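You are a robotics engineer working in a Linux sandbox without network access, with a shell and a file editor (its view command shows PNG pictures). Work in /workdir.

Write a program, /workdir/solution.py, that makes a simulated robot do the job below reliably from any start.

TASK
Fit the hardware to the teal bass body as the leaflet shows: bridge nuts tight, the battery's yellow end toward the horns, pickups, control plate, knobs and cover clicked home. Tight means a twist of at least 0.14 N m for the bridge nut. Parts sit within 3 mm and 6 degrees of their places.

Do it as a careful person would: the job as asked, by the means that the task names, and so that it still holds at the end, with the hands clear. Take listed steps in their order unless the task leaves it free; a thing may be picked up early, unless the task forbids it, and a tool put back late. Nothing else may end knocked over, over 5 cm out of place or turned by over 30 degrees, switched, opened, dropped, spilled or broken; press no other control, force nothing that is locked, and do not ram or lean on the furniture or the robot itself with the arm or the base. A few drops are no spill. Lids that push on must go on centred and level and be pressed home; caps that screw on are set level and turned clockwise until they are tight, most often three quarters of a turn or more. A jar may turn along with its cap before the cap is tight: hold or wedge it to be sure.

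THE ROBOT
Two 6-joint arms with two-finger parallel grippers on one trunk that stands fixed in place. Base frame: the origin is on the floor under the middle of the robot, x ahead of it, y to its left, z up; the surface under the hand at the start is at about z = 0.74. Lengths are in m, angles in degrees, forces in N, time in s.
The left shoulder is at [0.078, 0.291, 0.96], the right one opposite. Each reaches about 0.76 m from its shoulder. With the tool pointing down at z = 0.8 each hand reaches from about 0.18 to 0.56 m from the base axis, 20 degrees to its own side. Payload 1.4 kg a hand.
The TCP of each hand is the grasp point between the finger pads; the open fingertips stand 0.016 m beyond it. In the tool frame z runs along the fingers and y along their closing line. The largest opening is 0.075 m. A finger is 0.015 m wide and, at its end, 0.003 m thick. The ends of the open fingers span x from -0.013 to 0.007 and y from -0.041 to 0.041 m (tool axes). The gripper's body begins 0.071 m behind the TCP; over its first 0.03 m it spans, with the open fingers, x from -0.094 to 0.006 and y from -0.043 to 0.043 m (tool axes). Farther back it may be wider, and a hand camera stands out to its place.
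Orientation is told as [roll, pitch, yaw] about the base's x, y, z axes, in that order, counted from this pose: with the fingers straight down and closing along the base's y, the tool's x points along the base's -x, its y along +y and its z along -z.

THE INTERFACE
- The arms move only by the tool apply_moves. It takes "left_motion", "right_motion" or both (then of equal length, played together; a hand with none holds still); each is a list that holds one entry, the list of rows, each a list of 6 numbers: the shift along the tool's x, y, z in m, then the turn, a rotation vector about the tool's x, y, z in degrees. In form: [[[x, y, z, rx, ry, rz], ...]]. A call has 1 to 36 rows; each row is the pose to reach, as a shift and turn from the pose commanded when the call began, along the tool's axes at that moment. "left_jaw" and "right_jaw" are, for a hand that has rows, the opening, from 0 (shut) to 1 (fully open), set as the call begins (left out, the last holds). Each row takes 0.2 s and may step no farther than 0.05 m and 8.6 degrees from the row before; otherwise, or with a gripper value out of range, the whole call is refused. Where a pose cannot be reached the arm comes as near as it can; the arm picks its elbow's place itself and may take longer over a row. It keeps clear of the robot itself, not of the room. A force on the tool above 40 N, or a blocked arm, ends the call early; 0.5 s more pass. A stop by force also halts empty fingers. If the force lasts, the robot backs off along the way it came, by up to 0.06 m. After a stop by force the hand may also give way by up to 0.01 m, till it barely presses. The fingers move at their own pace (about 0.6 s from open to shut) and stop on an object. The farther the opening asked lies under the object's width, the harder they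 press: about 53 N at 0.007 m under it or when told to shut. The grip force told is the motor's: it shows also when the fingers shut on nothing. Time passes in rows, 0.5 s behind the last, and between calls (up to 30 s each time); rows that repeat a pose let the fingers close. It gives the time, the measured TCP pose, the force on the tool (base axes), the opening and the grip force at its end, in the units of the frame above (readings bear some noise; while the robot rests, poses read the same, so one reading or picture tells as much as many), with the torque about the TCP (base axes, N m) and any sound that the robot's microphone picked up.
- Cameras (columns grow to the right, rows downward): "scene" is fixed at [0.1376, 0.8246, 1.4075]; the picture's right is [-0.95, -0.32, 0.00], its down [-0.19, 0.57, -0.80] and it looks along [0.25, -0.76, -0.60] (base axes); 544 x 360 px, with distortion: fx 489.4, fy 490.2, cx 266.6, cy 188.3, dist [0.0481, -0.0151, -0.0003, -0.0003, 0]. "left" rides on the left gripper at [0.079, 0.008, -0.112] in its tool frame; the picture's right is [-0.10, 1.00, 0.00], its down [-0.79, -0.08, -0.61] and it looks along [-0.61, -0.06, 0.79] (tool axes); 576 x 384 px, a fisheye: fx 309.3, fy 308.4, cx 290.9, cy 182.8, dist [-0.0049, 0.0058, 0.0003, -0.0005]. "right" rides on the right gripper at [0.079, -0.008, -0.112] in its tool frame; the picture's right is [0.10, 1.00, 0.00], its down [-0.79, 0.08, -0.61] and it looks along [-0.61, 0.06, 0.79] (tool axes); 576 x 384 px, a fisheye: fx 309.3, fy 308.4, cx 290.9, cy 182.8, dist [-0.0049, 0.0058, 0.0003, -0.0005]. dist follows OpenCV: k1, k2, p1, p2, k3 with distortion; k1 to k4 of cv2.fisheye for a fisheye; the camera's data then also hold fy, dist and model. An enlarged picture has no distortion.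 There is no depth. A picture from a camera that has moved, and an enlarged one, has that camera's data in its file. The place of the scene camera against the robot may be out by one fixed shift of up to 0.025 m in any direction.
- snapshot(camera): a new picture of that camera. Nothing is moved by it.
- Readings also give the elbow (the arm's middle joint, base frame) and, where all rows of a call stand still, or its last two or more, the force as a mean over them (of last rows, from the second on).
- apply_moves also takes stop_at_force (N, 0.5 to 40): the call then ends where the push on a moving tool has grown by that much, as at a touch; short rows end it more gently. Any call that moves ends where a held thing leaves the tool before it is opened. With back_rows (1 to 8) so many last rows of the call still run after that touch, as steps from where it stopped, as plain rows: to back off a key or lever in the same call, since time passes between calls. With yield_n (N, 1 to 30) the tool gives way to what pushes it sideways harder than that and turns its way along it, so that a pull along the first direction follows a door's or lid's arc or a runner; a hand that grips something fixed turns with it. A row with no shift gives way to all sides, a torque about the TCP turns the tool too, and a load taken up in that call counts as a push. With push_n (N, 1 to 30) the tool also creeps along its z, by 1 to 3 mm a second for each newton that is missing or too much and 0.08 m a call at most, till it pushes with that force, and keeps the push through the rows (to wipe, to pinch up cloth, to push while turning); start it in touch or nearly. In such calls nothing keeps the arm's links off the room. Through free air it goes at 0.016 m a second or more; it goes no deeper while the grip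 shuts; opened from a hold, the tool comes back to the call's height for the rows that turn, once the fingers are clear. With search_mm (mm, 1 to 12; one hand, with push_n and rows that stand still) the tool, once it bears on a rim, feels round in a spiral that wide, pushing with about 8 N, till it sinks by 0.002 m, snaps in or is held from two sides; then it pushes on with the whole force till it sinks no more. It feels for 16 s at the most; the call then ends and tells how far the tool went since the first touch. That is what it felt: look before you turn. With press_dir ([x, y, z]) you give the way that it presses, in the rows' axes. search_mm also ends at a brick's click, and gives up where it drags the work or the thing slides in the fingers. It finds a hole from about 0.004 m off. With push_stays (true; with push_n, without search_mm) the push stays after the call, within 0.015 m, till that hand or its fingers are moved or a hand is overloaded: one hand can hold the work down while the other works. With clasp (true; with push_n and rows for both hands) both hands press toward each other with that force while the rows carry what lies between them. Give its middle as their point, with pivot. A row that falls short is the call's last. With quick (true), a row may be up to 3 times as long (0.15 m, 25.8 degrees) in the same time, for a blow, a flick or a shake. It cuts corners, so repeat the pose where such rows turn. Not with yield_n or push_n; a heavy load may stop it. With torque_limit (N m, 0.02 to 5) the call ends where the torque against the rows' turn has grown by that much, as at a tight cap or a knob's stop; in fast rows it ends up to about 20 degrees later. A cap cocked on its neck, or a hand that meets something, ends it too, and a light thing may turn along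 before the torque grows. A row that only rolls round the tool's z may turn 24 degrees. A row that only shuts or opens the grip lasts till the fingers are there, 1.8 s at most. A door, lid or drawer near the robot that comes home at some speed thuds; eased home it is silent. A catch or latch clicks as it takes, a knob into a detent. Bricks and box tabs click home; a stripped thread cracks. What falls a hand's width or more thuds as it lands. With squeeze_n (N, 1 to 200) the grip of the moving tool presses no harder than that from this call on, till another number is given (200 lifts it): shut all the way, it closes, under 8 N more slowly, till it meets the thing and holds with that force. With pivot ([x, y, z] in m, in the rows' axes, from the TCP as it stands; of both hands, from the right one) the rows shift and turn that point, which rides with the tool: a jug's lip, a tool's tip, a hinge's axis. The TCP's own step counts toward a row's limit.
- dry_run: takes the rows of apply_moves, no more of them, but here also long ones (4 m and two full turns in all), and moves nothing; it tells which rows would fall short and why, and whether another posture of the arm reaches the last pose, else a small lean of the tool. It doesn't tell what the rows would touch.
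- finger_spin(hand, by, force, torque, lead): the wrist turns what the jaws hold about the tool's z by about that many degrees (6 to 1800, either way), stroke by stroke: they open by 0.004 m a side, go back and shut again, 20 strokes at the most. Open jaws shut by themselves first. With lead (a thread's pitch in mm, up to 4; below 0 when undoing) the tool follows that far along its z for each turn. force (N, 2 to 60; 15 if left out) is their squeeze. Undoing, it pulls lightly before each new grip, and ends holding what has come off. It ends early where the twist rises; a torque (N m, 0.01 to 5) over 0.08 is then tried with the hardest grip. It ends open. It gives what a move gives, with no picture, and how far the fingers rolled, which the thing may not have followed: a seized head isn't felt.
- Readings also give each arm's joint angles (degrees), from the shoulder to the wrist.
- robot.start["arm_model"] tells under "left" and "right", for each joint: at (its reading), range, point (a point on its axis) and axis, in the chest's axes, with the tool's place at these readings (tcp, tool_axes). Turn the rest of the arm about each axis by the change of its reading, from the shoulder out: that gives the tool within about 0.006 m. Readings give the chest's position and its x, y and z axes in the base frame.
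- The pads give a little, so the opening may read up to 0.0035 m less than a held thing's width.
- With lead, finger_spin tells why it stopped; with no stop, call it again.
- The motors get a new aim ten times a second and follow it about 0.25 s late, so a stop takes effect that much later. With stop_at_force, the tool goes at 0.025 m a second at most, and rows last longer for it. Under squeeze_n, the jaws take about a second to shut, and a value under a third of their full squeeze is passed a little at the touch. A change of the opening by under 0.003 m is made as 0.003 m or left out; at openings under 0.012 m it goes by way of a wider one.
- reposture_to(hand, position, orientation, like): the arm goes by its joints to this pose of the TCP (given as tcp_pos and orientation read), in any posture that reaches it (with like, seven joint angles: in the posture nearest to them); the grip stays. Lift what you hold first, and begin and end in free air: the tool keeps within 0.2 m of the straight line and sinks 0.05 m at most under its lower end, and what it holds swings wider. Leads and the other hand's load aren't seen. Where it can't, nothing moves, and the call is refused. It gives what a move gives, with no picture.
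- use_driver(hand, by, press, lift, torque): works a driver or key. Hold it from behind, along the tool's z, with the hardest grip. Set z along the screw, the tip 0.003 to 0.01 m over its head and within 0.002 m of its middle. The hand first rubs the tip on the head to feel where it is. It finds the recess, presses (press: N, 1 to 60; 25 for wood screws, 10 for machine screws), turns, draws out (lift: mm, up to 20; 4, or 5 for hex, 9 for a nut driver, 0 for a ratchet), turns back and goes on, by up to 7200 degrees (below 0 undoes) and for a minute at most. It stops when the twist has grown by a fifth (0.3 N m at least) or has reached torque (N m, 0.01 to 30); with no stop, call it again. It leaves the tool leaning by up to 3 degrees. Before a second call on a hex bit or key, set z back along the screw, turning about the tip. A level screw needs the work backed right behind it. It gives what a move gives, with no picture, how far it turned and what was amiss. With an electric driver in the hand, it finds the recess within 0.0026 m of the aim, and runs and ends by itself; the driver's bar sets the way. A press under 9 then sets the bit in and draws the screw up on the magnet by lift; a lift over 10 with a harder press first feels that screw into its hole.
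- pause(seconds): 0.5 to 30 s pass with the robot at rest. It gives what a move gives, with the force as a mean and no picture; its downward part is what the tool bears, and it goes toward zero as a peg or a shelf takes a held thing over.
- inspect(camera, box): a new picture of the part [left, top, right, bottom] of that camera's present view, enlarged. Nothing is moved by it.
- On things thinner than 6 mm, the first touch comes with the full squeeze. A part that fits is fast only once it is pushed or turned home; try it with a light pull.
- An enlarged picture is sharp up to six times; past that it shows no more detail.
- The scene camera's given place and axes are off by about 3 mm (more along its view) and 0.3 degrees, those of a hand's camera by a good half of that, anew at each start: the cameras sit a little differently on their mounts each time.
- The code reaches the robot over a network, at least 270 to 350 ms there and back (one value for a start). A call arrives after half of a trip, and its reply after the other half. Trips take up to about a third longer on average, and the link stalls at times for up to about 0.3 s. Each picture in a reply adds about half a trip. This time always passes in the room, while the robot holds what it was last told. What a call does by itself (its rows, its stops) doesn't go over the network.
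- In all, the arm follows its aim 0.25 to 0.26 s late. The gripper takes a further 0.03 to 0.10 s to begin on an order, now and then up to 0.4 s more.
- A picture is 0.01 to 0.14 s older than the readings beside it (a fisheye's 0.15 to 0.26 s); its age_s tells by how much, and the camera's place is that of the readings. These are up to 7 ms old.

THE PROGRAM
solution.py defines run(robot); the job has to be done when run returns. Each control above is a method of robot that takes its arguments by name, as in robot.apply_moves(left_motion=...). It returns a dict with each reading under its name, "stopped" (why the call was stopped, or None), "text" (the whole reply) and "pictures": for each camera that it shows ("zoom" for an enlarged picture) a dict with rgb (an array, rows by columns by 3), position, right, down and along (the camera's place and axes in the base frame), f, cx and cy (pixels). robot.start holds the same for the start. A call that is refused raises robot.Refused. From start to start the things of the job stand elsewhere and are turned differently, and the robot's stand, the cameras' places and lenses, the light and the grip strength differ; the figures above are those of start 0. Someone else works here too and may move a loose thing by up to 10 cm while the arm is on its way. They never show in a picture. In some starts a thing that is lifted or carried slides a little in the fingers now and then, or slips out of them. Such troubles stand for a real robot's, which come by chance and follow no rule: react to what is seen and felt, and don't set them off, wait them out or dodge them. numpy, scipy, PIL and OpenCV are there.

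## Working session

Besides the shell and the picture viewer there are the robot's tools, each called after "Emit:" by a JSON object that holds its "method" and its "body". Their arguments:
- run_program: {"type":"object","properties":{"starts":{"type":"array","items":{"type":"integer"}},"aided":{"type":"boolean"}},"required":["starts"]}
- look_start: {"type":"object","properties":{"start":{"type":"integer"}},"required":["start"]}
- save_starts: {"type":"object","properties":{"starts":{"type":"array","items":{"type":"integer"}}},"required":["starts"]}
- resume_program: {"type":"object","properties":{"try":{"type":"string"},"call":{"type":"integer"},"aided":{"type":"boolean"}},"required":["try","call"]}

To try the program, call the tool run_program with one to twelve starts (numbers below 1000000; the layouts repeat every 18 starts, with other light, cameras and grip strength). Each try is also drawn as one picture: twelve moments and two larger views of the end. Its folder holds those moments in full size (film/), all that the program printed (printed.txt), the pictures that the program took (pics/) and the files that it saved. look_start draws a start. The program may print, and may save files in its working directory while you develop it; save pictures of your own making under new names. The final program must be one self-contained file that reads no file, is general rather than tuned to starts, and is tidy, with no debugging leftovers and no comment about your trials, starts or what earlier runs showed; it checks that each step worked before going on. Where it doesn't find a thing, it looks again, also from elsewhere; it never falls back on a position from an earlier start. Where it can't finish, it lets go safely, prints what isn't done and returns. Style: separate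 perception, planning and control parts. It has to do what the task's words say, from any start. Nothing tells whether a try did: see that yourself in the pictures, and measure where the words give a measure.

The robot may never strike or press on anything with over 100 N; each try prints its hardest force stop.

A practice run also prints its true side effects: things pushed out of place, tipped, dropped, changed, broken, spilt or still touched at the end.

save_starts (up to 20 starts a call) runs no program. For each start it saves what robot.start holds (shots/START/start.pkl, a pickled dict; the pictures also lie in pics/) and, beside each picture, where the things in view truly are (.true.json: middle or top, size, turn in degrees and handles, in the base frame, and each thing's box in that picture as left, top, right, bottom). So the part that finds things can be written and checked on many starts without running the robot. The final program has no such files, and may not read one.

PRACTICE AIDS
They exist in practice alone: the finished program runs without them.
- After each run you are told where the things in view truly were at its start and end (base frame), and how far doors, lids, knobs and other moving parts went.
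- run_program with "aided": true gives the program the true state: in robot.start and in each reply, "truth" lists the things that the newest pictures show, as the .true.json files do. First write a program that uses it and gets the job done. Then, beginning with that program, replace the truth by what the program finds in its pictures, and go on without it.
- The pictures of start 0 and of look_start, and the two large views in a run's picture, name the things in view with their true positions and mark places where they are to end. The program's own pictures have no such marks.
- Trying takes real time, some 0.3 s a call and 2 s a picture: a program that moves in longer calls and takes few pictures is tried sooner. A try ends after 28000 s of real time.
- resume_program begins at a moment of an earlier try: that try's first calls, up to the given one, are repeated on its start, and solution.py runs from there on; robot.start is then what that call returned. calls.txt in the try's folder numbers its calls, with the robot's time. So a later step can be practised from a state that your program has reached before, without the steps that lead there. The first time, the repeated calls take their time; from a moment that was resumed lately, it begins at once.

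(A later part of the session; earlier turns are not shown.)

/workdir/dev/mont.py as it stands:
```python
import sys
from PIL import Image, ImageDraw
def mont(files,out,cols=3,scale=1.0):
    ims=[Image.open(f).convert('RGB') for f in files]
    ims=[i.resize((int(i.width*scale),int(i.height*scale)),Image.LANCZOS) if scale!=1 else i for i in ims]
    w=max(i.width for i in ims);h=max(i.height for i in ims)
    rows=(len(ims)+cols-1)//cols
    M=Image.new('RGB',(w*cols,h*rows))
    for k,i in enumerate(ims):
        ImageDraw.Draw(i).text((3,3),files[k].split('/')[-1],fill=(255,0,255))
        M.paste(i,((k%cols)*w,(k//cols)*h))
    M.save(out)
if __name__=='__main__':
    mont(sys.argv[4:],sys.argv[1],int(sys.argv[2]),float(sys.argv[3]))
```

```bash
cd /workdir; cat runs/005*/printed.txt | grep -v '^right_\|^chest'; ls runs/005*/pics | head -20
```

```text
/workdir/runs/005_start0 True 2
0.42771196365356445 time: 1.3
left_tcp_pos: [0.295, 0.1477, 0.9251]
left_orientation: [-0.4, -0.2, -0.2]
left_force: [2.1, -0.6, 2.8]
left_ft_torque: [0.08, 0.12, -0.03]
left_width: 0.075
left_grasp_force: 0.1
left_joint angles: [28.5, 10.9, 0.0, 105.1, 63.7, 89.7, 28.3]
left_elbow: [0.1221, 0.267, 1.2189]
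left joints allow a turn about the tool's z of: [150.0, -90.0]
0.46822690963745117 time: 3.1
left_tcp_pos: [0.295, 0.1478, 0.9252]
left_orientation: [-0.4, -0.2, -0.2]
left_force: [0.9, 0.4, 1.7]
left_mean force: [0.4, 0.34, 0.8]
left_ft_torque: [-0.01, 0.04, 0.0]
left_width: 0.075
left_grasp_force: 0.0
left_joint angles: [28.5, 10.9, 0.0, 105.1, 63.7, 89.7, 28.3]
left_elbow: [0.1221, 0.267, 1.2189]
0.9897964000701904 taken
0.8402807712554932 2.70 times; it has an f, cx and cy of its own {'zoom': {'position': array([0.2152, 0.1562, 1.0372]), 'right': array([ 0.0995,  0.995 , -0.007 ]), 'down': array([ 0.7848, -0.0742,  0.6153]), 'along': array([ 0.6118, -0.0668, -0.7882]), 'f': 836.6, 'cx': 259.6, 'cy': 336.4, 'age_s': 0.203, 'rgb': (576, 576, 3)}}
1.8082952499389648 1.85 times; it has an f, cx and cy of its own {'zoom': {'position': array([0.2152, 0.1562, 1.0372]), 'right': array([ 0.0995,  0.995 , -0.007 ]), 'down': array([ 0.7848, -0.0742,  0.6153]), 'along': array([ 0.6117, -0.0667, -0.7883]), 'f': 570.7, 'cx': -212.8, 'cy': 582.6, 'age_s': 0.191, 'rgb': (576, 576, 3)}}
0.22219491004943848 left hand would fall short: row 1 (row 1: joint 4 at its end (1 is at the shoulder); short by 0.197 m and 0.0 degrees; no clear posture reaches the last pose from here)
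0 1 0.49 6.1 [0.2949, 0.1478, 0.9251] [-0.4, -0.1, -0.2] [0.7, 1.1, 0.3] [28.5, 10.9, 0.0, 105.1, 63.7, 89.7, 28.3]
0 1 0.29 7.1 [0.2939, 0.1489, 0.924] [-0.3, 0.1, -0.1] [-0.5, 0.3, 0.8] [28.4, 10.9, 0.0, 105.4, 63.6, 89.7, 28.3]
0 1 0.28 8.2 [0.2937, 0.1488, 0.9241] [-0.3, 0.1, -0.1] [0.0, -0.4, 0.9] [28.4, 10.9, 0.0, 105.4, 63.6, 89.7, 28.3]
0 1 0.29 9.2 [0.2923, 0.1487, 0.9233] [-0.1, 0.3, -0.2] [-2.8, 3.8, -1.7] [28.6, 10.9, 0.0, 105.6, 63.7, 89.7, 28.4]
0 1 0.31 10.3 [0.2923, 0.1492, 0.922] [-0.1, 0.3, -0.1] [1.3, -0.7, 0.1] [28.5, 10.9, 0.0, 105.9, 63.4, 89.7, 28.4]
0 1 0.72 11.3 [0.2914, 0.1486, 0.9217] [-0.1, 0.3, -0.1] [1.6, -0.3, 0.6] [28.6, 10.9, 0.0, 106.0, 63.3, 89.7, 28.5]
0 -1 0.30 12.4 [0.2921, 0.1493, 0.9216] [-0.1, 0.4, 0.0] [-7.4, 2.6, -2.8] [28.5, 10.9, 0.0, 106.0, 63.4, 89.7, 28.5]
0 -1 0.32 13.4 [0.293, 0.1486, 0.9225] [-0.2, 0.2, 0.0] [-0.9, 1.3, -0.6] [28.5, 10.9, 0.0, 105.8, 63.4, 89.7, 28.5]
0 -1 0.35 14.4 [0.294, 0.149, 0.9226] [-0.2, 0.2, 0.0] [-7.2, 1.7, -1.5] [28.3, 11.1, 0.0, 105.6, 63.4, 89.7, 28.3]
0 -1 0.30 15.5 [0.2947, 0.1486, 0.9228] [-0.2, 0.1, 0.0] [-4.9, 1.5, -2.1] [28.3, 11.2, 0.0, 105.4, 63.4, 89.7, 28.3]
0 -1 0.52 16.5 [0.2947, 0.1485, 0.9228] [-0.3, 0.1, 0.0] [-2.9, 0.2, -1.0] [28.4, 11.1, 0.0, 105.4, 63.4, 89.7, 28.4]
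0 -1 0.30 17.6 [0.2963, 0.1495, 0.9232] [-0.3, 0.0, 0.0] [-1.5, -0.3, 0.3] [28.1, 11.3, 0.0, 105.2, 63.4, 89.7, 28.1]
1 1 0.31 18.6 [0.2966, 0.15, 0.9226] [-0.2, 0.1, 0.0] [-2.0, 0.4, -0.1] [28.0, 11.4, 0.0, 105.2, 63.4, 89.7, 28.0]
1 1 0.30 19.7 [0.2971, 0.151, 0.9225] [-0.2, 0.1, 0.0] [-0.5, 0.3, -0.2] [27.8, 11.4, 0.0, 105.2, 63.4, 89.7, 27.7]
1 1 0.29 20.7 [0.2974, 0.1515, 0.9225] [-0.3, 0.1, 0.0] [1.3, -1.6, 0.3] [27.7, 11.4, 0.0, 105.2, 63.4, 89.7, 27.6]
1 1 0.61 21.8 [0.2974, 0.1515, 0.9225] [-0.2, 0.1, 0.0] [0.8, -0.1, 0.2] [27.7, 11.4, 0.0, 105.2, 63.4, 89.7, 27.6]
1 1 0.27 22.8 [0.2985, 0.1536, 0.9227] [-0.2, 0.1, 0.0] [0.1, -0.5, 0.4] [27.3, 11.4, 0.0, 105.2, 63.4, 89.7, 27.3]
1 1 0.28 23.8 [0.298, 0.1546, 0.9217] [-0.2, 0.3, 0.0] [2.4, -1.1, 0.2] [27.2, 11.4, 0.0, 105.4, 63.4, 89.7, 27.2]
1 -1 0.30 24.9 [0.2972, 0.1535, 0.9215] [-0.1, 0.3, -0.2] [-0.4, 0.8, -2.9] [27.4, 11.4, 0.0, 105.4, 63.3, 89.7, 27.2]
1 -1 0.34 25.9 [0.2974, 0.1537, 0.9214] [-0.1, 0.3, -0.1] [-3.1, 1.5, -1.4] [27.4, 11.4, 0.0, 105.4, 63.4, 89.7, 27.2]
1 -1 0.70 27.0 [0.2976, 0.1528, 0.9222] [-0.2, 0.2, -0.1] [-5.9, 3.1, -2.5] [27.5, 11.4, 0.0, 105.3, 63.4, 89.7, 27.4]
1 -1 0.31 28.0 [0.2974, 0.1521, 0.9222] [-0.2, 0.1, -0.1] [-1.3, 1.5, -0.4] [27.6, 11.4, 0.0, 105.3, 63.3, 89.7, 27.5]
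1 -1 0.30 29.1 [0.2973, 0.1506, 0.9222] [-0.2, 0.1, -0.1] [-1.8, 0.8, -0.1] [27.8, 11.5, 0.0, 105.2, 63.3, 89.7, 27.7]
1 -1 0.33 30.1 [0.2974, 0.1506, 0.9222] [-0.3, 0.1, -0.1] [-1.7, 1.5, -1.5] [27.8, 11.5, 0.0, 105.2, 63.3, 89.7, 27.7]
2 1 0.29 31.2 [0.2972, 0.15, 0.9224] [-0.3, 0.1, -0.2] [-1.7, 1.1, -0.9] [28.0, 11.5, 0.0, 105.2, 63.3, 89.7, 27.8]
2 1 0.62 32.2 [0.2978, 0.1498, 0.9216] [-0.3, 0.0, -0.1] [-1.1, 0.6, 0.9] [27.9, 11.5, 0.0, 105.2, 63.1, 89.7, 27.8]
2 1 0.31 33.3 [0.2979, 0.1494, 0.9216] [-0.3, -0.1, -0.2] [-0.4, 1.4, 0.4] [28.0, 11.5, 0.0, 105.2, 63.1, 89.7, 27.8]
2 1 0.32 34.3 [0.2986, 0.1495, 0.9208] [-0.4, -0.1, -0.2] [0.1, 0.7, 0.8] [28.0, 11.7, 0.0, 105.2, 62.9, 89.7, 27.8]
2 1 0.31 35.4 [0.2984, 0.1494, 0.9203] [-0.4, -0.1, -0.1] [-1.6, 0.4, -1.4] [28.0, 11.7, 0.0, 105.3, 62.7, 89.7, 27.9]
2 1 0.32 36.4 [0.2985, 0.1498, 0.9183] [-0.3, -0.1, 0.0] [-5.0, 2.3, -0.3] [27.9, 11.8, 0.0, 105.6, 62.3, 89.7, 27.9]
2 -1 0.54 37.5 [0.2981, 0.1493, 0.9183] [-0.3, -0.1, -0.1] [-1.0, 0.5, 0.9] [28.0, 11.8, 0.0, 105.6, 62.3, 89.7, 27.9]
2 -1 0.31 38.5 [0.298, 0.149, 0.9186] [-0.3, -0.1, -0.1] [-1.1, 1.8, -0.1] [28.1, 11.8, 0.0, 105.6, 62.4, 89.7, 27.9]
2 -1 0.28 39.6 [0.2981, 0.1494, 0.9191] [-0.3, 0.0, -0.1] [-3.1, 1.3, -0.8] [28.0, 11.8, 0.0, 105.5, 62.5, 89.7, 27.9]
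2 -1 0.28 40.6 [0.298, 0.1491, 0.9196] [-0.3, 0.0, -0.1] [-0.7, 0.5, -1.9] [28.0, 11.8, 0.0, 105.3, 62.7, 89.7, 27.9]
2 -1 0.32 41.7 [0.2983, 0.1486, 0.92] [-0.3, -0.1, -0.1] [-1.5, 1.5, -1.5] [28.1, 11.8, 0.0, 105.2, 62.7, 89.7, 27.9]
2 -1 0.69 42.7 [0.2984, 0.149, 0.921] [-0.3, 0.0, -0.1] [-0.5, 1.1, -0.7] [28.0, 11.8, 0.0, 105.1, 63.0, 89.7, 27.9]
000_left.json
000_left.png
000_right.json
000_right.png
000_scene.json
000_scene.png
003_left.json
003_left.png
004_zoom.json
004_zoom.png
005_zoom.json
005_zoom.png
```

```bash
cd /workdir
cat > dev/kin.py <<'E'
import numpy as np
from scipy.spatial.transform import Rotation as Rot
DOWN=np.diag([-1.,1.,-1.])
def rot(v): return Rot.from_rotvec(np.asarray(v,float)).as_matrix()
def rx(d): return rot([np.radians(d),0,0])
def ry(d): return rot([0,np.radians(d),0])
def rz(d): return rot([0,0,np.radians(d)])
def pose(R=np.eye(3),p=(0,0,0)):
    T=np.eye(4);T[:3,:3]=R;T[:3,3]=p;return T
def inv(T):
    return pose(T[:3,:3].T,-T[:3,:3].T@T[:3,3])
def read_pose(r,h):
    return pose(Rot.from_euler('xyz',r[h+'_orientation'],degrees=True).as_matrix()@DOWN,r[h+'_tcp_pos'])
def rv(R): return Rot.from_matrix(R).as_rotvec()
L1,L2,L3,L4=0.264,np.hypot(.245,.06),0.074,0.1663
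BEND=np.arctan2(.06,.245)
LO=np.array([-148,-88,2,-88,2,-118.]);HI=np.array([173,118,175,88,178,118.])
def fk(h,q):
    s=1 if h=='left' else -1
    q=np.asarray(q,float)
    T=pose(rz(-s*q[0]),[.06,.3*s,.96])@pose(ry(q[1]),[.02,0,0])@pose(ry(q[2]),[0,0,L1])@pose(ry(q[3]),[-.06,0,.245])
    T=T@pose(rx(-s*(q[4]-90)),[0,0,L3])@pose(rz(-s*q[5]),[0,0,L4])
    return T
def ik(h,T):
    s=1 if h=='left' else -1
    z=T[:3,2];w=T[:3,3]-L4*z-[.06,.3*s,.96]
    az=np.arctan2(w[1],w[0]);R=rz(np.degrees(az));zl=R.T@z
    pitch=np.arctan2(zl[0],zl[2])%(2*np.pi)
    a=np.hypot(w[0],w[1])-.02-L3*np.sin(pitch);b=w[2]-L3*np.cos(pitch)
    c=(a*a+b*b-L1**2-L2**2)/(2*L1*L2)
    if abs(c)>1: return None
    e=np.arccos(c)
    q2=np.arctan2(a,b)-np.arctan2(L2*np.sin(e),L1+L2*np.cos(e))
    q3=e+BEND;q4=pitch-q2-q3
    q5=np.arcsin(zl[1])
    M=(R@ry(np.degrees(pitch))@rx(-np.degrees(q5))).T@T[:3,:3]
    return np.degrees([-s*az,q2,q3,q4,np.pi/2+s*q5,-s*np.arctan2(M[1,0],M[0,0])])
def joints(r,h): return np.delete(np.array(r[h+'_joint angles']),2)
def move(robot,r,h,T,step=0.04,ang=7.,hold=1,**kw):
    D=inv(read_pose(r,h))@T
    v=np.degrees(rv(D[:3,:3]));p=D[:3,3]
    n=int(max(1,np.ceil(np.linalg.norm(p)/step),np.ceil(np.linalg.norm(v)/ang)))
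    rows=[list(np.r_[p,v]*k/n) for k in range(1,n+1)]
    rows+=[rows[-1]]*hold
    return robot.apply_moves(**{h+'_motion':[rows]},**kw)
if __name__=='__main__':
    import pickle
    for s in (0,1,6,15):
        st=pickle.load(open(f'/workdir/shots/{s}/start.pkl','rb'))
        for h in('left','right'):
            q=np.delete(st['arm_model'][h]['at'],2);T=fk(h,q);A=read_pose(st,h)
            print(h,(T[:3,3]-A[:3,3]).round(4),np.degrees(rv(T[:3,:3]@A[:3,:3].T)).round(2),(ik(h,T)-q).round(3))
E
python3 dev/kin.py
```

```text
left [ 0.044  -0.0003 -0.0001] [ 0.02  0.03 -0.01] [ 0.  0. -0.  0.  0.  0.]
right [ 0.0438 -0.0001 -0.0002] [-0.01 -0.   -0.02] [ 0.  0. -0.  0.  0.  0.]
left [ 0.0439  0.     -0.0002] [-0.03  0.03  0.02] [-0. -0.  0.  0.  0. -0.]
right [ 0.0441 -0.     -0.0003] [-0.02 -0.01 -0.  ] [ 0. -0.  0. -0.  0.  0.]
left [ 0.044  -0.0003  0.0001] [-0.05 -0.03 -0.07] [-0. -0.  0. -0.  0. -0.]
right [ 0.0439  0.0005 -0.0008] [ 0.03 -0.01 -0.03] [-0. -0.  0.  0.  0.  0.]
left [ 0.0441 -0.0002  0.0007] [0.05 0.02 0.03] [ 0.  0.  0. -0.  0.  0.]
right [ 0.0441 -0.0001  0.0007] [ 0.03 -0.03 -0.06] [-0. -0. -0.  0.  0.  0.]
```

```bash
cd /workdir; python3 - <<'E'
s=open('dev/kin.py').read()
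s=s.replace("pose(rz(-s*q[5]),[0,0,L4])\n","pose(rz(-s*q[5]),[0,0,L4])@pose(p=[.044,0,0])\n").replace("w=T[:3,3]-L4*z-","w=T[:3,3]-.044*T[:3,0]-L4*z-")
open('dev/kin.py','w').write(s)
E
python3 dev/kin.py
cat > solution.py <<'E'
import numpy as np, os, sys, time, pickle
sys.path.insert(0,'/workdir/dev')
from kin import *
CAM={'left':pose(np.array([[-.10,1,0],[-.79,-.08,-.61],[-.61,-.06,.79]]).T,[.079,.008,-.112]),'right':pose(np.array([[.10,1,0],[-.79,.08,-.61],[-.61,.06,.79]]).T,[.079,-.008,-.112])}
def run(robot):
    r=robot.start; log=[]
    def shot(h,boxes):
        pics=[robot.snapshot(camera=h)['pictures'][h]]
        for b in boxes: pics.append(robot.inspect(camera=h,box=b)['pictures']['zoom'])
        log.append(dict(h=h,r={k:v for k,v in r.items() if k!='pictures'},pics=pics))
    def go(h,p,R):
        nonlocal r
        T=pose(R@DOWN,p)
        print(h,p,ik(h,T))
        r=move(robot,r,h,T); r=move(robot,r,h,T,hold=2)
        print('   ',r[h+'_tcp_pos'],r[h+'_orientation'],r['stopped'])
    B=[[150,0,430,280]]
    go('right',[.28,-.42,.98],np.eye(3))
    for p,R in [([.44,.10,.93],np.eye(3)),([.44,.02,.93],np.eye(3)),([.40,.12,.86],np.eye(3)),([.46,.14,.86],np.eye(3)),([.48,.06,.86],np.eye(3)),([.44,-.02,.86],rz(-30)),
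                ([.44,.10,.90],rz(-90)),([.44,.04,.90],rz(-90)),([.44,.12,.88],rz(-60)@ry(15)),([.42,.08,.88],rz(50)),([.42,.10,.88],ry(-30)),([.42,.10,.88],rx(30)),([.42,.10,.88],rx(-30)),([.42,.10,.88],ry(15))]:
        go('left',p,R); shot('left',B)
    go('left',[.3,.42,.98],np.eye(3))
    for p,R in [([.44,-.05,.93],np.eye(3)),([.44,.05,.90],np.eye(3)),([.44,-.05,.86],np.eye(3)),([.44,.0,.90],rz(90)),([.42,.10,.88],rz(90)),([.40,.0,.88],rz(45)@ry(-20)),([.42,-.04,.88],rz(-30)),([.42,-.04,.88],rx(30)),([.42,-.04,.88],rx(-30)),([.42,-.04,.88],ry(15))]:
        go('right',p,R); shot('right',B)
    pickle.dump(log,open('log.pkl','wb'))
E
```

```text
left [-0.     -0.0002 -0.0001] [ 0.02  0.03 -0.01] [ 0.  0. -0.  0.  0.  0.]
right [-0.0002 -0.0002 -0.0002] [-0.01 -0.   -0.02] [ 0.  0. -0.  0.  0.  0.]
left [-0.0001 -0.0001  0.    ] [-0.03  0.03  0.02] [-0. -0.  0.  0.  0. -0.]
right [ 0.0001  0.0001 -0.    ] [-0.02 -0.01 -0.  ] [ 0. -0.  0. -0.  0.  0.]
left [-0.     -0.0003  0.0001] [-0.05 -0.03 -0.07] [-0. -0.  0. -0.  0. -0.]
right [-0.0001 -0.0001  0.0002] [ 0.03 -0.01 -0.03] [ 0. -0.  0.  0.  0.  0.]
left [ 0.0001 -0.0002  0.0001] [0.05 0.02 0.03] [ 0.  0.  0. -0.  0.  0.]
right [ 0.0001 -0.0001  0.    ] [ 0.03 -0.03 -0.06] [-0. -0. -0.  0.  0.  0.]
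```

Emit:
{"method": "run_program", "body": {"starts": [0]}}

```text
start 0: the program ran to its end; ended at 113 s after 100 calls; force stops 0; side effects: none; picture: runs/006_start0/film.png
truly, at the start (base frame, m): bass body middle [0.443, 0.026, 0.782], turned -90.0 degrees; bass bridge middle [0.378, 0.298, 0.757], turned -90.0 degrees; string saddle middle [0.463, 0.39, 0.762], turned 31.0 degrees; string saddle middle [0.289, 0.266, 0.762], turned 104.0 degrees; string saddle middle [0.574, 0.384, 0.762], turned -132.0 degrees; string saddle middle [0.637, 0.317, 0.762], turned -106.0 degrees; bass battery middle [0.643, -0.226, 0.765], turned 145.0 degrees; wide pickup middle [0.364, -0.251, 0.768], turned 136.0 degrees; slim pickup middle [0.335, -0.354, 0.763], turned 113.0 degrees; bridge nut middle [0.377, 0.382, 0.759], turned -147.0 degrees; bridge nut middle [0.619, 0.441, 0.752], turned -2.0 degrees; control plate middle [0.466, -0.309, 0.766], turned 81.0 degrees; dome knob middle [0.529, -0.265, 0.761], turned 176.0 degrees; dome knob middle [0.602, -0.272, 0.761], turned 150.0 degrees; dome knob middle [0.256, -0.255, 0.749], turned -121.0 degrees; battery cover middle [0.582, -0.349, 0.758], turned -141.0 degrees
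truly, at the end (base frame, m): bass body middle [0.443, 0.026, 0.782], turned -90.0 degrees; bass bridge middle [0.378, 0.298, 0.757], turned -90.0 degrees; string saddle middle [0.463, 0.39, 0.762], turned 31.0 degrees; string saddle middle [0.289, 0.266, 0.762], turned 104.0 degrees; string saddle middle [0.574, 0.384, 0.762], turned -132.0 degrees; string saddle middle [0.637, 0.317, 0.762], turned -106.0 degrees; bass battery middle [0.643, -0.226, 0.765], turned 145.0 degrees; wide pickup middle [0.364, -0.251, 0.768], turned 136.0 degrees; slim pickup middle [0.335, -0.354, 0.763], turned 113.0 degrees; bridge nut middle [0.377, 0.382, 0.759], turned -147.0 degrees; bridge nut middle [0.619, 0.441, 0.752], turned -2.0 degrees; control plate middle [0.466, -0.309, 0.766], turned 81.0 degrees; dome knob middle [0.529, -0.265, 0.761], turned 176.0 degrees; dome knob middle [0.602, -0.272, 0.761], turned 150.0 degrees; dome knob middle [0.256, -0.255, 0.749], turned -121.0 degrees; battery cover middle [0.582, -0.349, 0.758], turned -141.0 degrees
0.0411, 0.8579] [-0.6, -1.2, -8.5] None
left [0.44, 0.1, 0.9] [ 32.70473358  42.89502993  63.84430449  73.26066558  90.
 -57.29526642]
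    [0.4409, 0.0995, 0.8999] [0.2, -0.1, -90.1] None
left [0.44, 0.04, 0.9] [ 38.65980825  54.90947656  42.35588883  82.73463461  90.
 -51.34019175]
    [0.44, 0.0402, 0.9003] [0.1, 0.0, -90.0] None
left [0.44, 0.12, 0.88] [ 31.00550562  65.26887268  31.4677303   96.45352576  97.20710211
 -28.16014767]
    [0.4366, 0.0977, 0.8814] [-0.6, 10.2, -69.2] None
left [0.42, 0.08, 0.88] [25.63121515 38.10645852 76.49304533 65.40049615 90.         75.63121515]
    [0.4198, 0.0784, 0.8792] [0.2, 0.4, 50.2] None
left [0.42, 0.1, 0.88] [ 32.4160011   19.38320618 106.86985094  27.762962   105.5471504
  28.80796763]
    [0.4199, 0.1004, 0.879] [0.1, -29.9, 0.1] None
left [0.42, 0.1, 0.88] [ 35.02532035  70.20831954  23.30505709 104.81993437 114.17024185
  38.98292577]
    [0.42, 0.1016, 0.884] [25.8, -4.6, -1.1] None
left [0.42, 0.1, 0.88] [16.1315967  34.55386358 87.78018827 48.55256853 61.29415091 18.46814022]
    [0.4196, 0.0993, 0.8789] [-30.3, 0.1, -0.2] None
left [0.42, 0.1, 0.88] [24.17488818 62.64835975 36.60252053 94.48568652 83.91565342 23.44133903]
    [0.4197, 0.1006, 0.8831] [-3.1, 12.8, -0.3] None
left [0.3, 0.42, 0.98] [-22.90576966   7.85380864  96.18493079  75.96126057  90.
 -22.90576966]
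    [0.2993, 0.4204, 0.9815] [0.3, 0.2, -0.2] None
right [0.44, -0.05, 0.93] None
    [0.4347, -0.0662, 0.9339] [1.1, -0.4, 0.3] None
right [0.44, 0.05, 0.9] None
    [0.4339, -0.0466, 0.9245] [1.1, -0.9, 0.0] None
right [0.44, -0.05, 0.86] [30.52456404 56.45724548 48.57012819 74.97262634 90.         30.52456404]
    [0.4395, -0.0495, 0.8607] [-0.1, -0.2, -0.2] None
right [0.44, 0.0, 0.9] None
    [0.4376, -0.028, 0.8763] [-0.2, 0.0, 48.5] None
right [0.42, 0.1, 0.88] None
    [0.4324, -0.0147, 0.8762] [-0.2, -0.6, 53.6] None
right [0.4, 0.0, 0.88] [41.29691117 33.90034909 83.21193451 42.92617274 88.73424765 -3.48033172]
    [0.3991, -0.0009, 0.8786] [-0.1, -19.9, 45.1] None
right [0.42, -0.04, 0.88] [30.8723352  46.78925192 61.62330075 71.58744733 90.         60.8723352 ]
    [0.4202, -0.0396, 0.879] [0.0, 0.2, -30.0] None
right [0.42, -0.04, 0.88] [23.64128033 38.00392518 82.32098393 46.63949091 62.73948735 26.81510542]
    [0.4197, -0.0407, 0.879] [29.9, 0.2, 0.0] None
right [0.42, -0.04, 0.88] None
    [0.4198, -0.0413, 0.8847] [-9.6, -0.8, 0.7] None
right [0.42, -0.04, 0.88] None
    [0.4162, -0.0427, 0.8796] [-8.5, 1.2, 0.3] None
```

```bash
cd /workdir; head -14 runs/006*/printed.txt; ls runs/006*/pics/*.png | wc -l; python3 dev/mont.py /tmp/a.png 3 1 $(ls runs/006*/pics/*left.png | sed -n 2,13p);python3 dev/mont.py /tmp/b.png 3 1 $(ls runs/006*/pics/*zoom.png | sed -n '3,5p;7p;9p;17p')
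```

```text
right [0.28, -0.42, 0.98] [-24.44395478   3.86001079 100.60520446  75.53478474  90.
 -24.44395478]
    [0.2813, -0.4208, 0.9804] [-0.1, -0.2, 0.2] None
left [0.44, 0.1, 0.93] [25.25316339 49.02507257 46.25771875 84.71720868 90.         25.25316339]
    [0.4406, 0.0998, 0.9313] [-0.1, -0.1, 0.2] None
left [0.44, 0.02, 0.93] None
    [0.4379, 0.0713, 0.9279] [-0.2, -0.1, 0.0] None
left [0.4, 0.12, 0.86] [25.11483489 37.68062896 81.87015254 60.4492185  90.         25.11483489]
    [0.4006, 0.1187, 0.8595] [0.1, 0.0, -0.2] None
left [0.46, 0.14, 0.86] [19.81715252 49.76160747 60.88375524 69.35463728 90.         19.81715252]
    [0.4598, 0.1401, 0.8613] [0.0, -0.1, 0.0] None
left [0.48, 0.06, 0.86] None
    [0.4785, 0.0663, 0.8583] [-0.2, -0.4, 0.1] None
left [0.44, -0.02, 0.86] None
51
```

View /tmp/a.png

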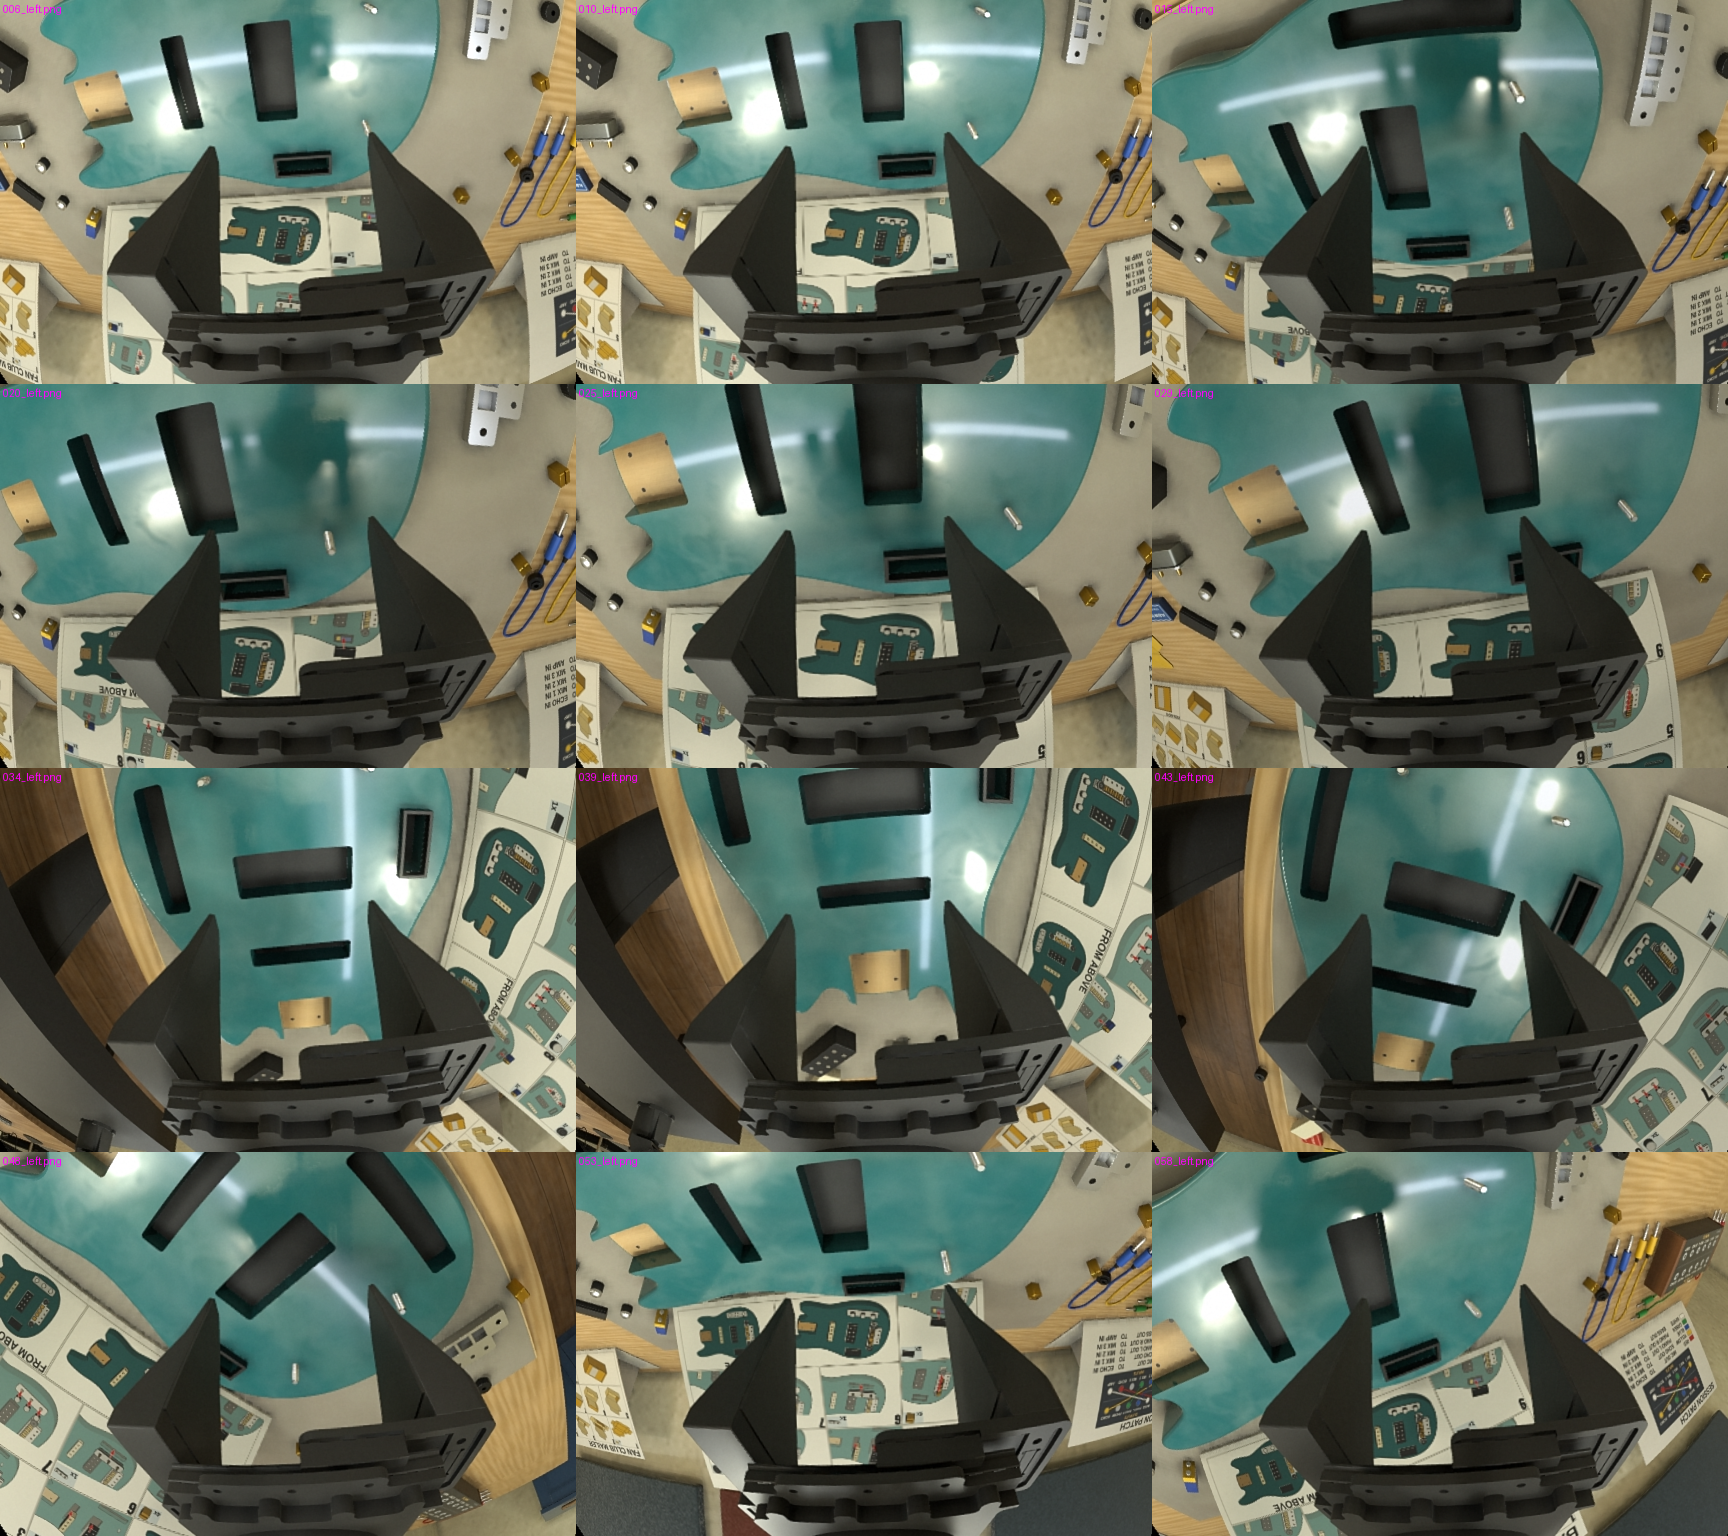

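View /tmp/b.png

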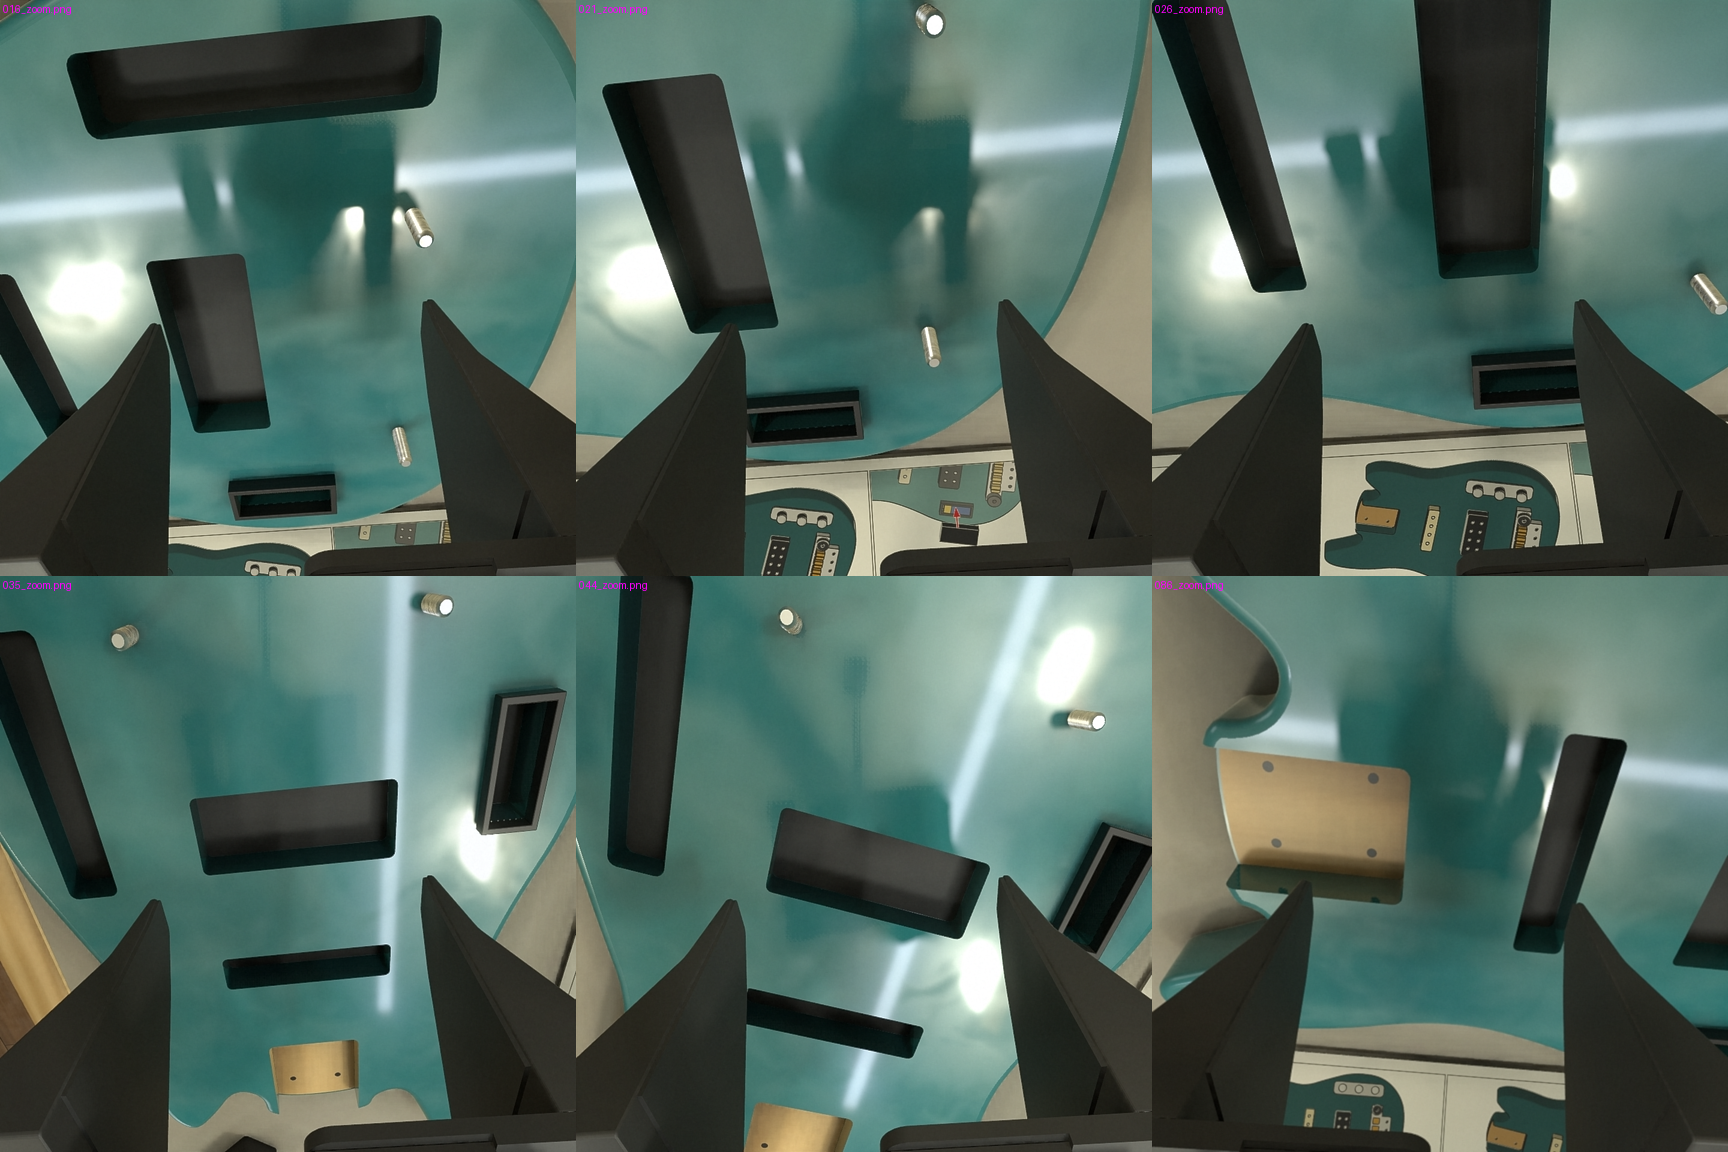

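```bash
cd /workdir; cat > dev/cam.py <<'E'
import numpy as np, cv2, json
from kin import *
class View:
    def __init__(s,pic):
        s.rgb=pic['rgb']; s.h,s.w=s.rgb.shape[:2]
        R=np.array([pic['right'],pic['down'],pic['along']],float).T
        u,_,vt=np.linalg.svd(R)
        s.T=pose(u@vt,pic['position'])
        s.f=np.array([pic['f'],pic.get('fy',pic['f'])]); s.c=np.array([pic['cx'],pic['cy']])
        s.model=pic.get('model'); s.k=np.array(pic.get('dist',[0]*5),float)
    def pix(s,P):
        x,y,z=P[...,0],P[...,1],P[...,2]
        if s.model=='fisheye':
            r=np.hypot(x,y)+1e-12;t=np.arctan2(r,z);t2=t*t
            g=t*(1+t2*(s.k[0]+t2*(s.k[1]+t2*(s.k[2]+t2*s.k[3]))))/r
            return np.stack([x*g,y*g],-1)*s.f+s.c
        z=np.maximum(z,1e-6);x=x/z;y=y/z
        if s.model=='radial':
            r2=np.minimum(x*x+y*y,1.5);k=s.k;g=1+r2*(k[0]+r2*(k[1]+r2*k[4]))
            x,y=x*g+2*k[2]*x*y+k[3]*(r2+2*x*x),y*g+k[2]*(r2+2*y*y)+2*k[3]*x*y
        return np.stack([x,y],-1)*s.f+s.c
    def proj(s,P,T=None):
        T=s.T if T is None else T
        return s.pix((np.asarray(P,float)-T[:3,3])@T[:3,:3])
    def ray(s,uv):
        m=(np.asarray(uv,float)-s.c)/s.f
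        if s.model=='fisheye':
            r=np.linalg.norm(m,axis=-1,keepdims=True)+1e-12;t=r.copy()
            for _ in range(5):
                t2=t*t;t=r/(1+t2*(s.k[0]+t2*(s.k[1]+t2*(s.k[2]+t2*s.k[3]))))
            return np.concatenate([m/r*np.sin(t),np.cos(t)],-1)
        u=m.copy()
        for _ in range(6 if s.model else 0):
            u+=m-(s.pix(np.concatenate([u,np.ones_like(u[...,:1])],-1))-s.c)/s.f
        d=np.concatenate([u,np.ones_like(u[...,:1])],-1)
        return d/np.linalg.norm(d,axis=-1,keepdims=True)
def load(path):
    from PIL import Image
    d=json.load(open(path.replace('.png','.json')));d['rgb']=np.array(Image.open(path).convert('RGB'));return View(d)
def rectify(v,F,xr,yr,res,T=None):
    xs=np.arange(xr[0],xr[1],res);ys=np.arange(yr[1],yr[0],-res)
    X,Y=np.meshgrid(xs,ys);P=np.stack([X,Y,0*X],-1)@F[:3,:3].T+F[:3,3]
    uv=v.proj(P,T).astype(np.float32)
    return cv2.remap(v.rgb,uv[...,0],uv[...,1],cv2.INTER_LINEAR)
def grid(im,xr,yr,res,step=0.02):
    im=im.copy()
    for x in np.arange(np.ceil(xr[0]/step)*step,xr[1],step):
        u=int(round((x-xr[0])/res));cv2.line(im,(u,0),(u,im.shape[0]),(255,0,255),1);cv2.putText(im,'%d'%round(x*1000),(u+2,12),0,.4,(255,255,0))
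    for y in np.arange(np.ceil(yr[0]/step)*step,yr[1],step):
        u=int(round((yr[1]-y)/res));cv2.line(im,(0,u),(im.shape[1],u),(255,0,255),1);cv2.putText(im,'%d'%round(y*1000),(2,u-2),0,.4,(255,255,0))
    return im
def save(p,im): cv2.imwrite(p,np.ascontiguousarray(im[...,::-1]))
E
cd dev; python3 - <<'E'
from cam import *
v=load('/workdir/runs/003_start13/pics/006_zoom.png')
F=pose(rz(-94),[.446,-.08,.792])
xr,yr=(-.22,.22),(-.15,.15)
save('/tmp/a.png',grid(rectify(v,F,xr,yr,.0003),xr,yr,.0003))
E
```

```text
(no output)
```

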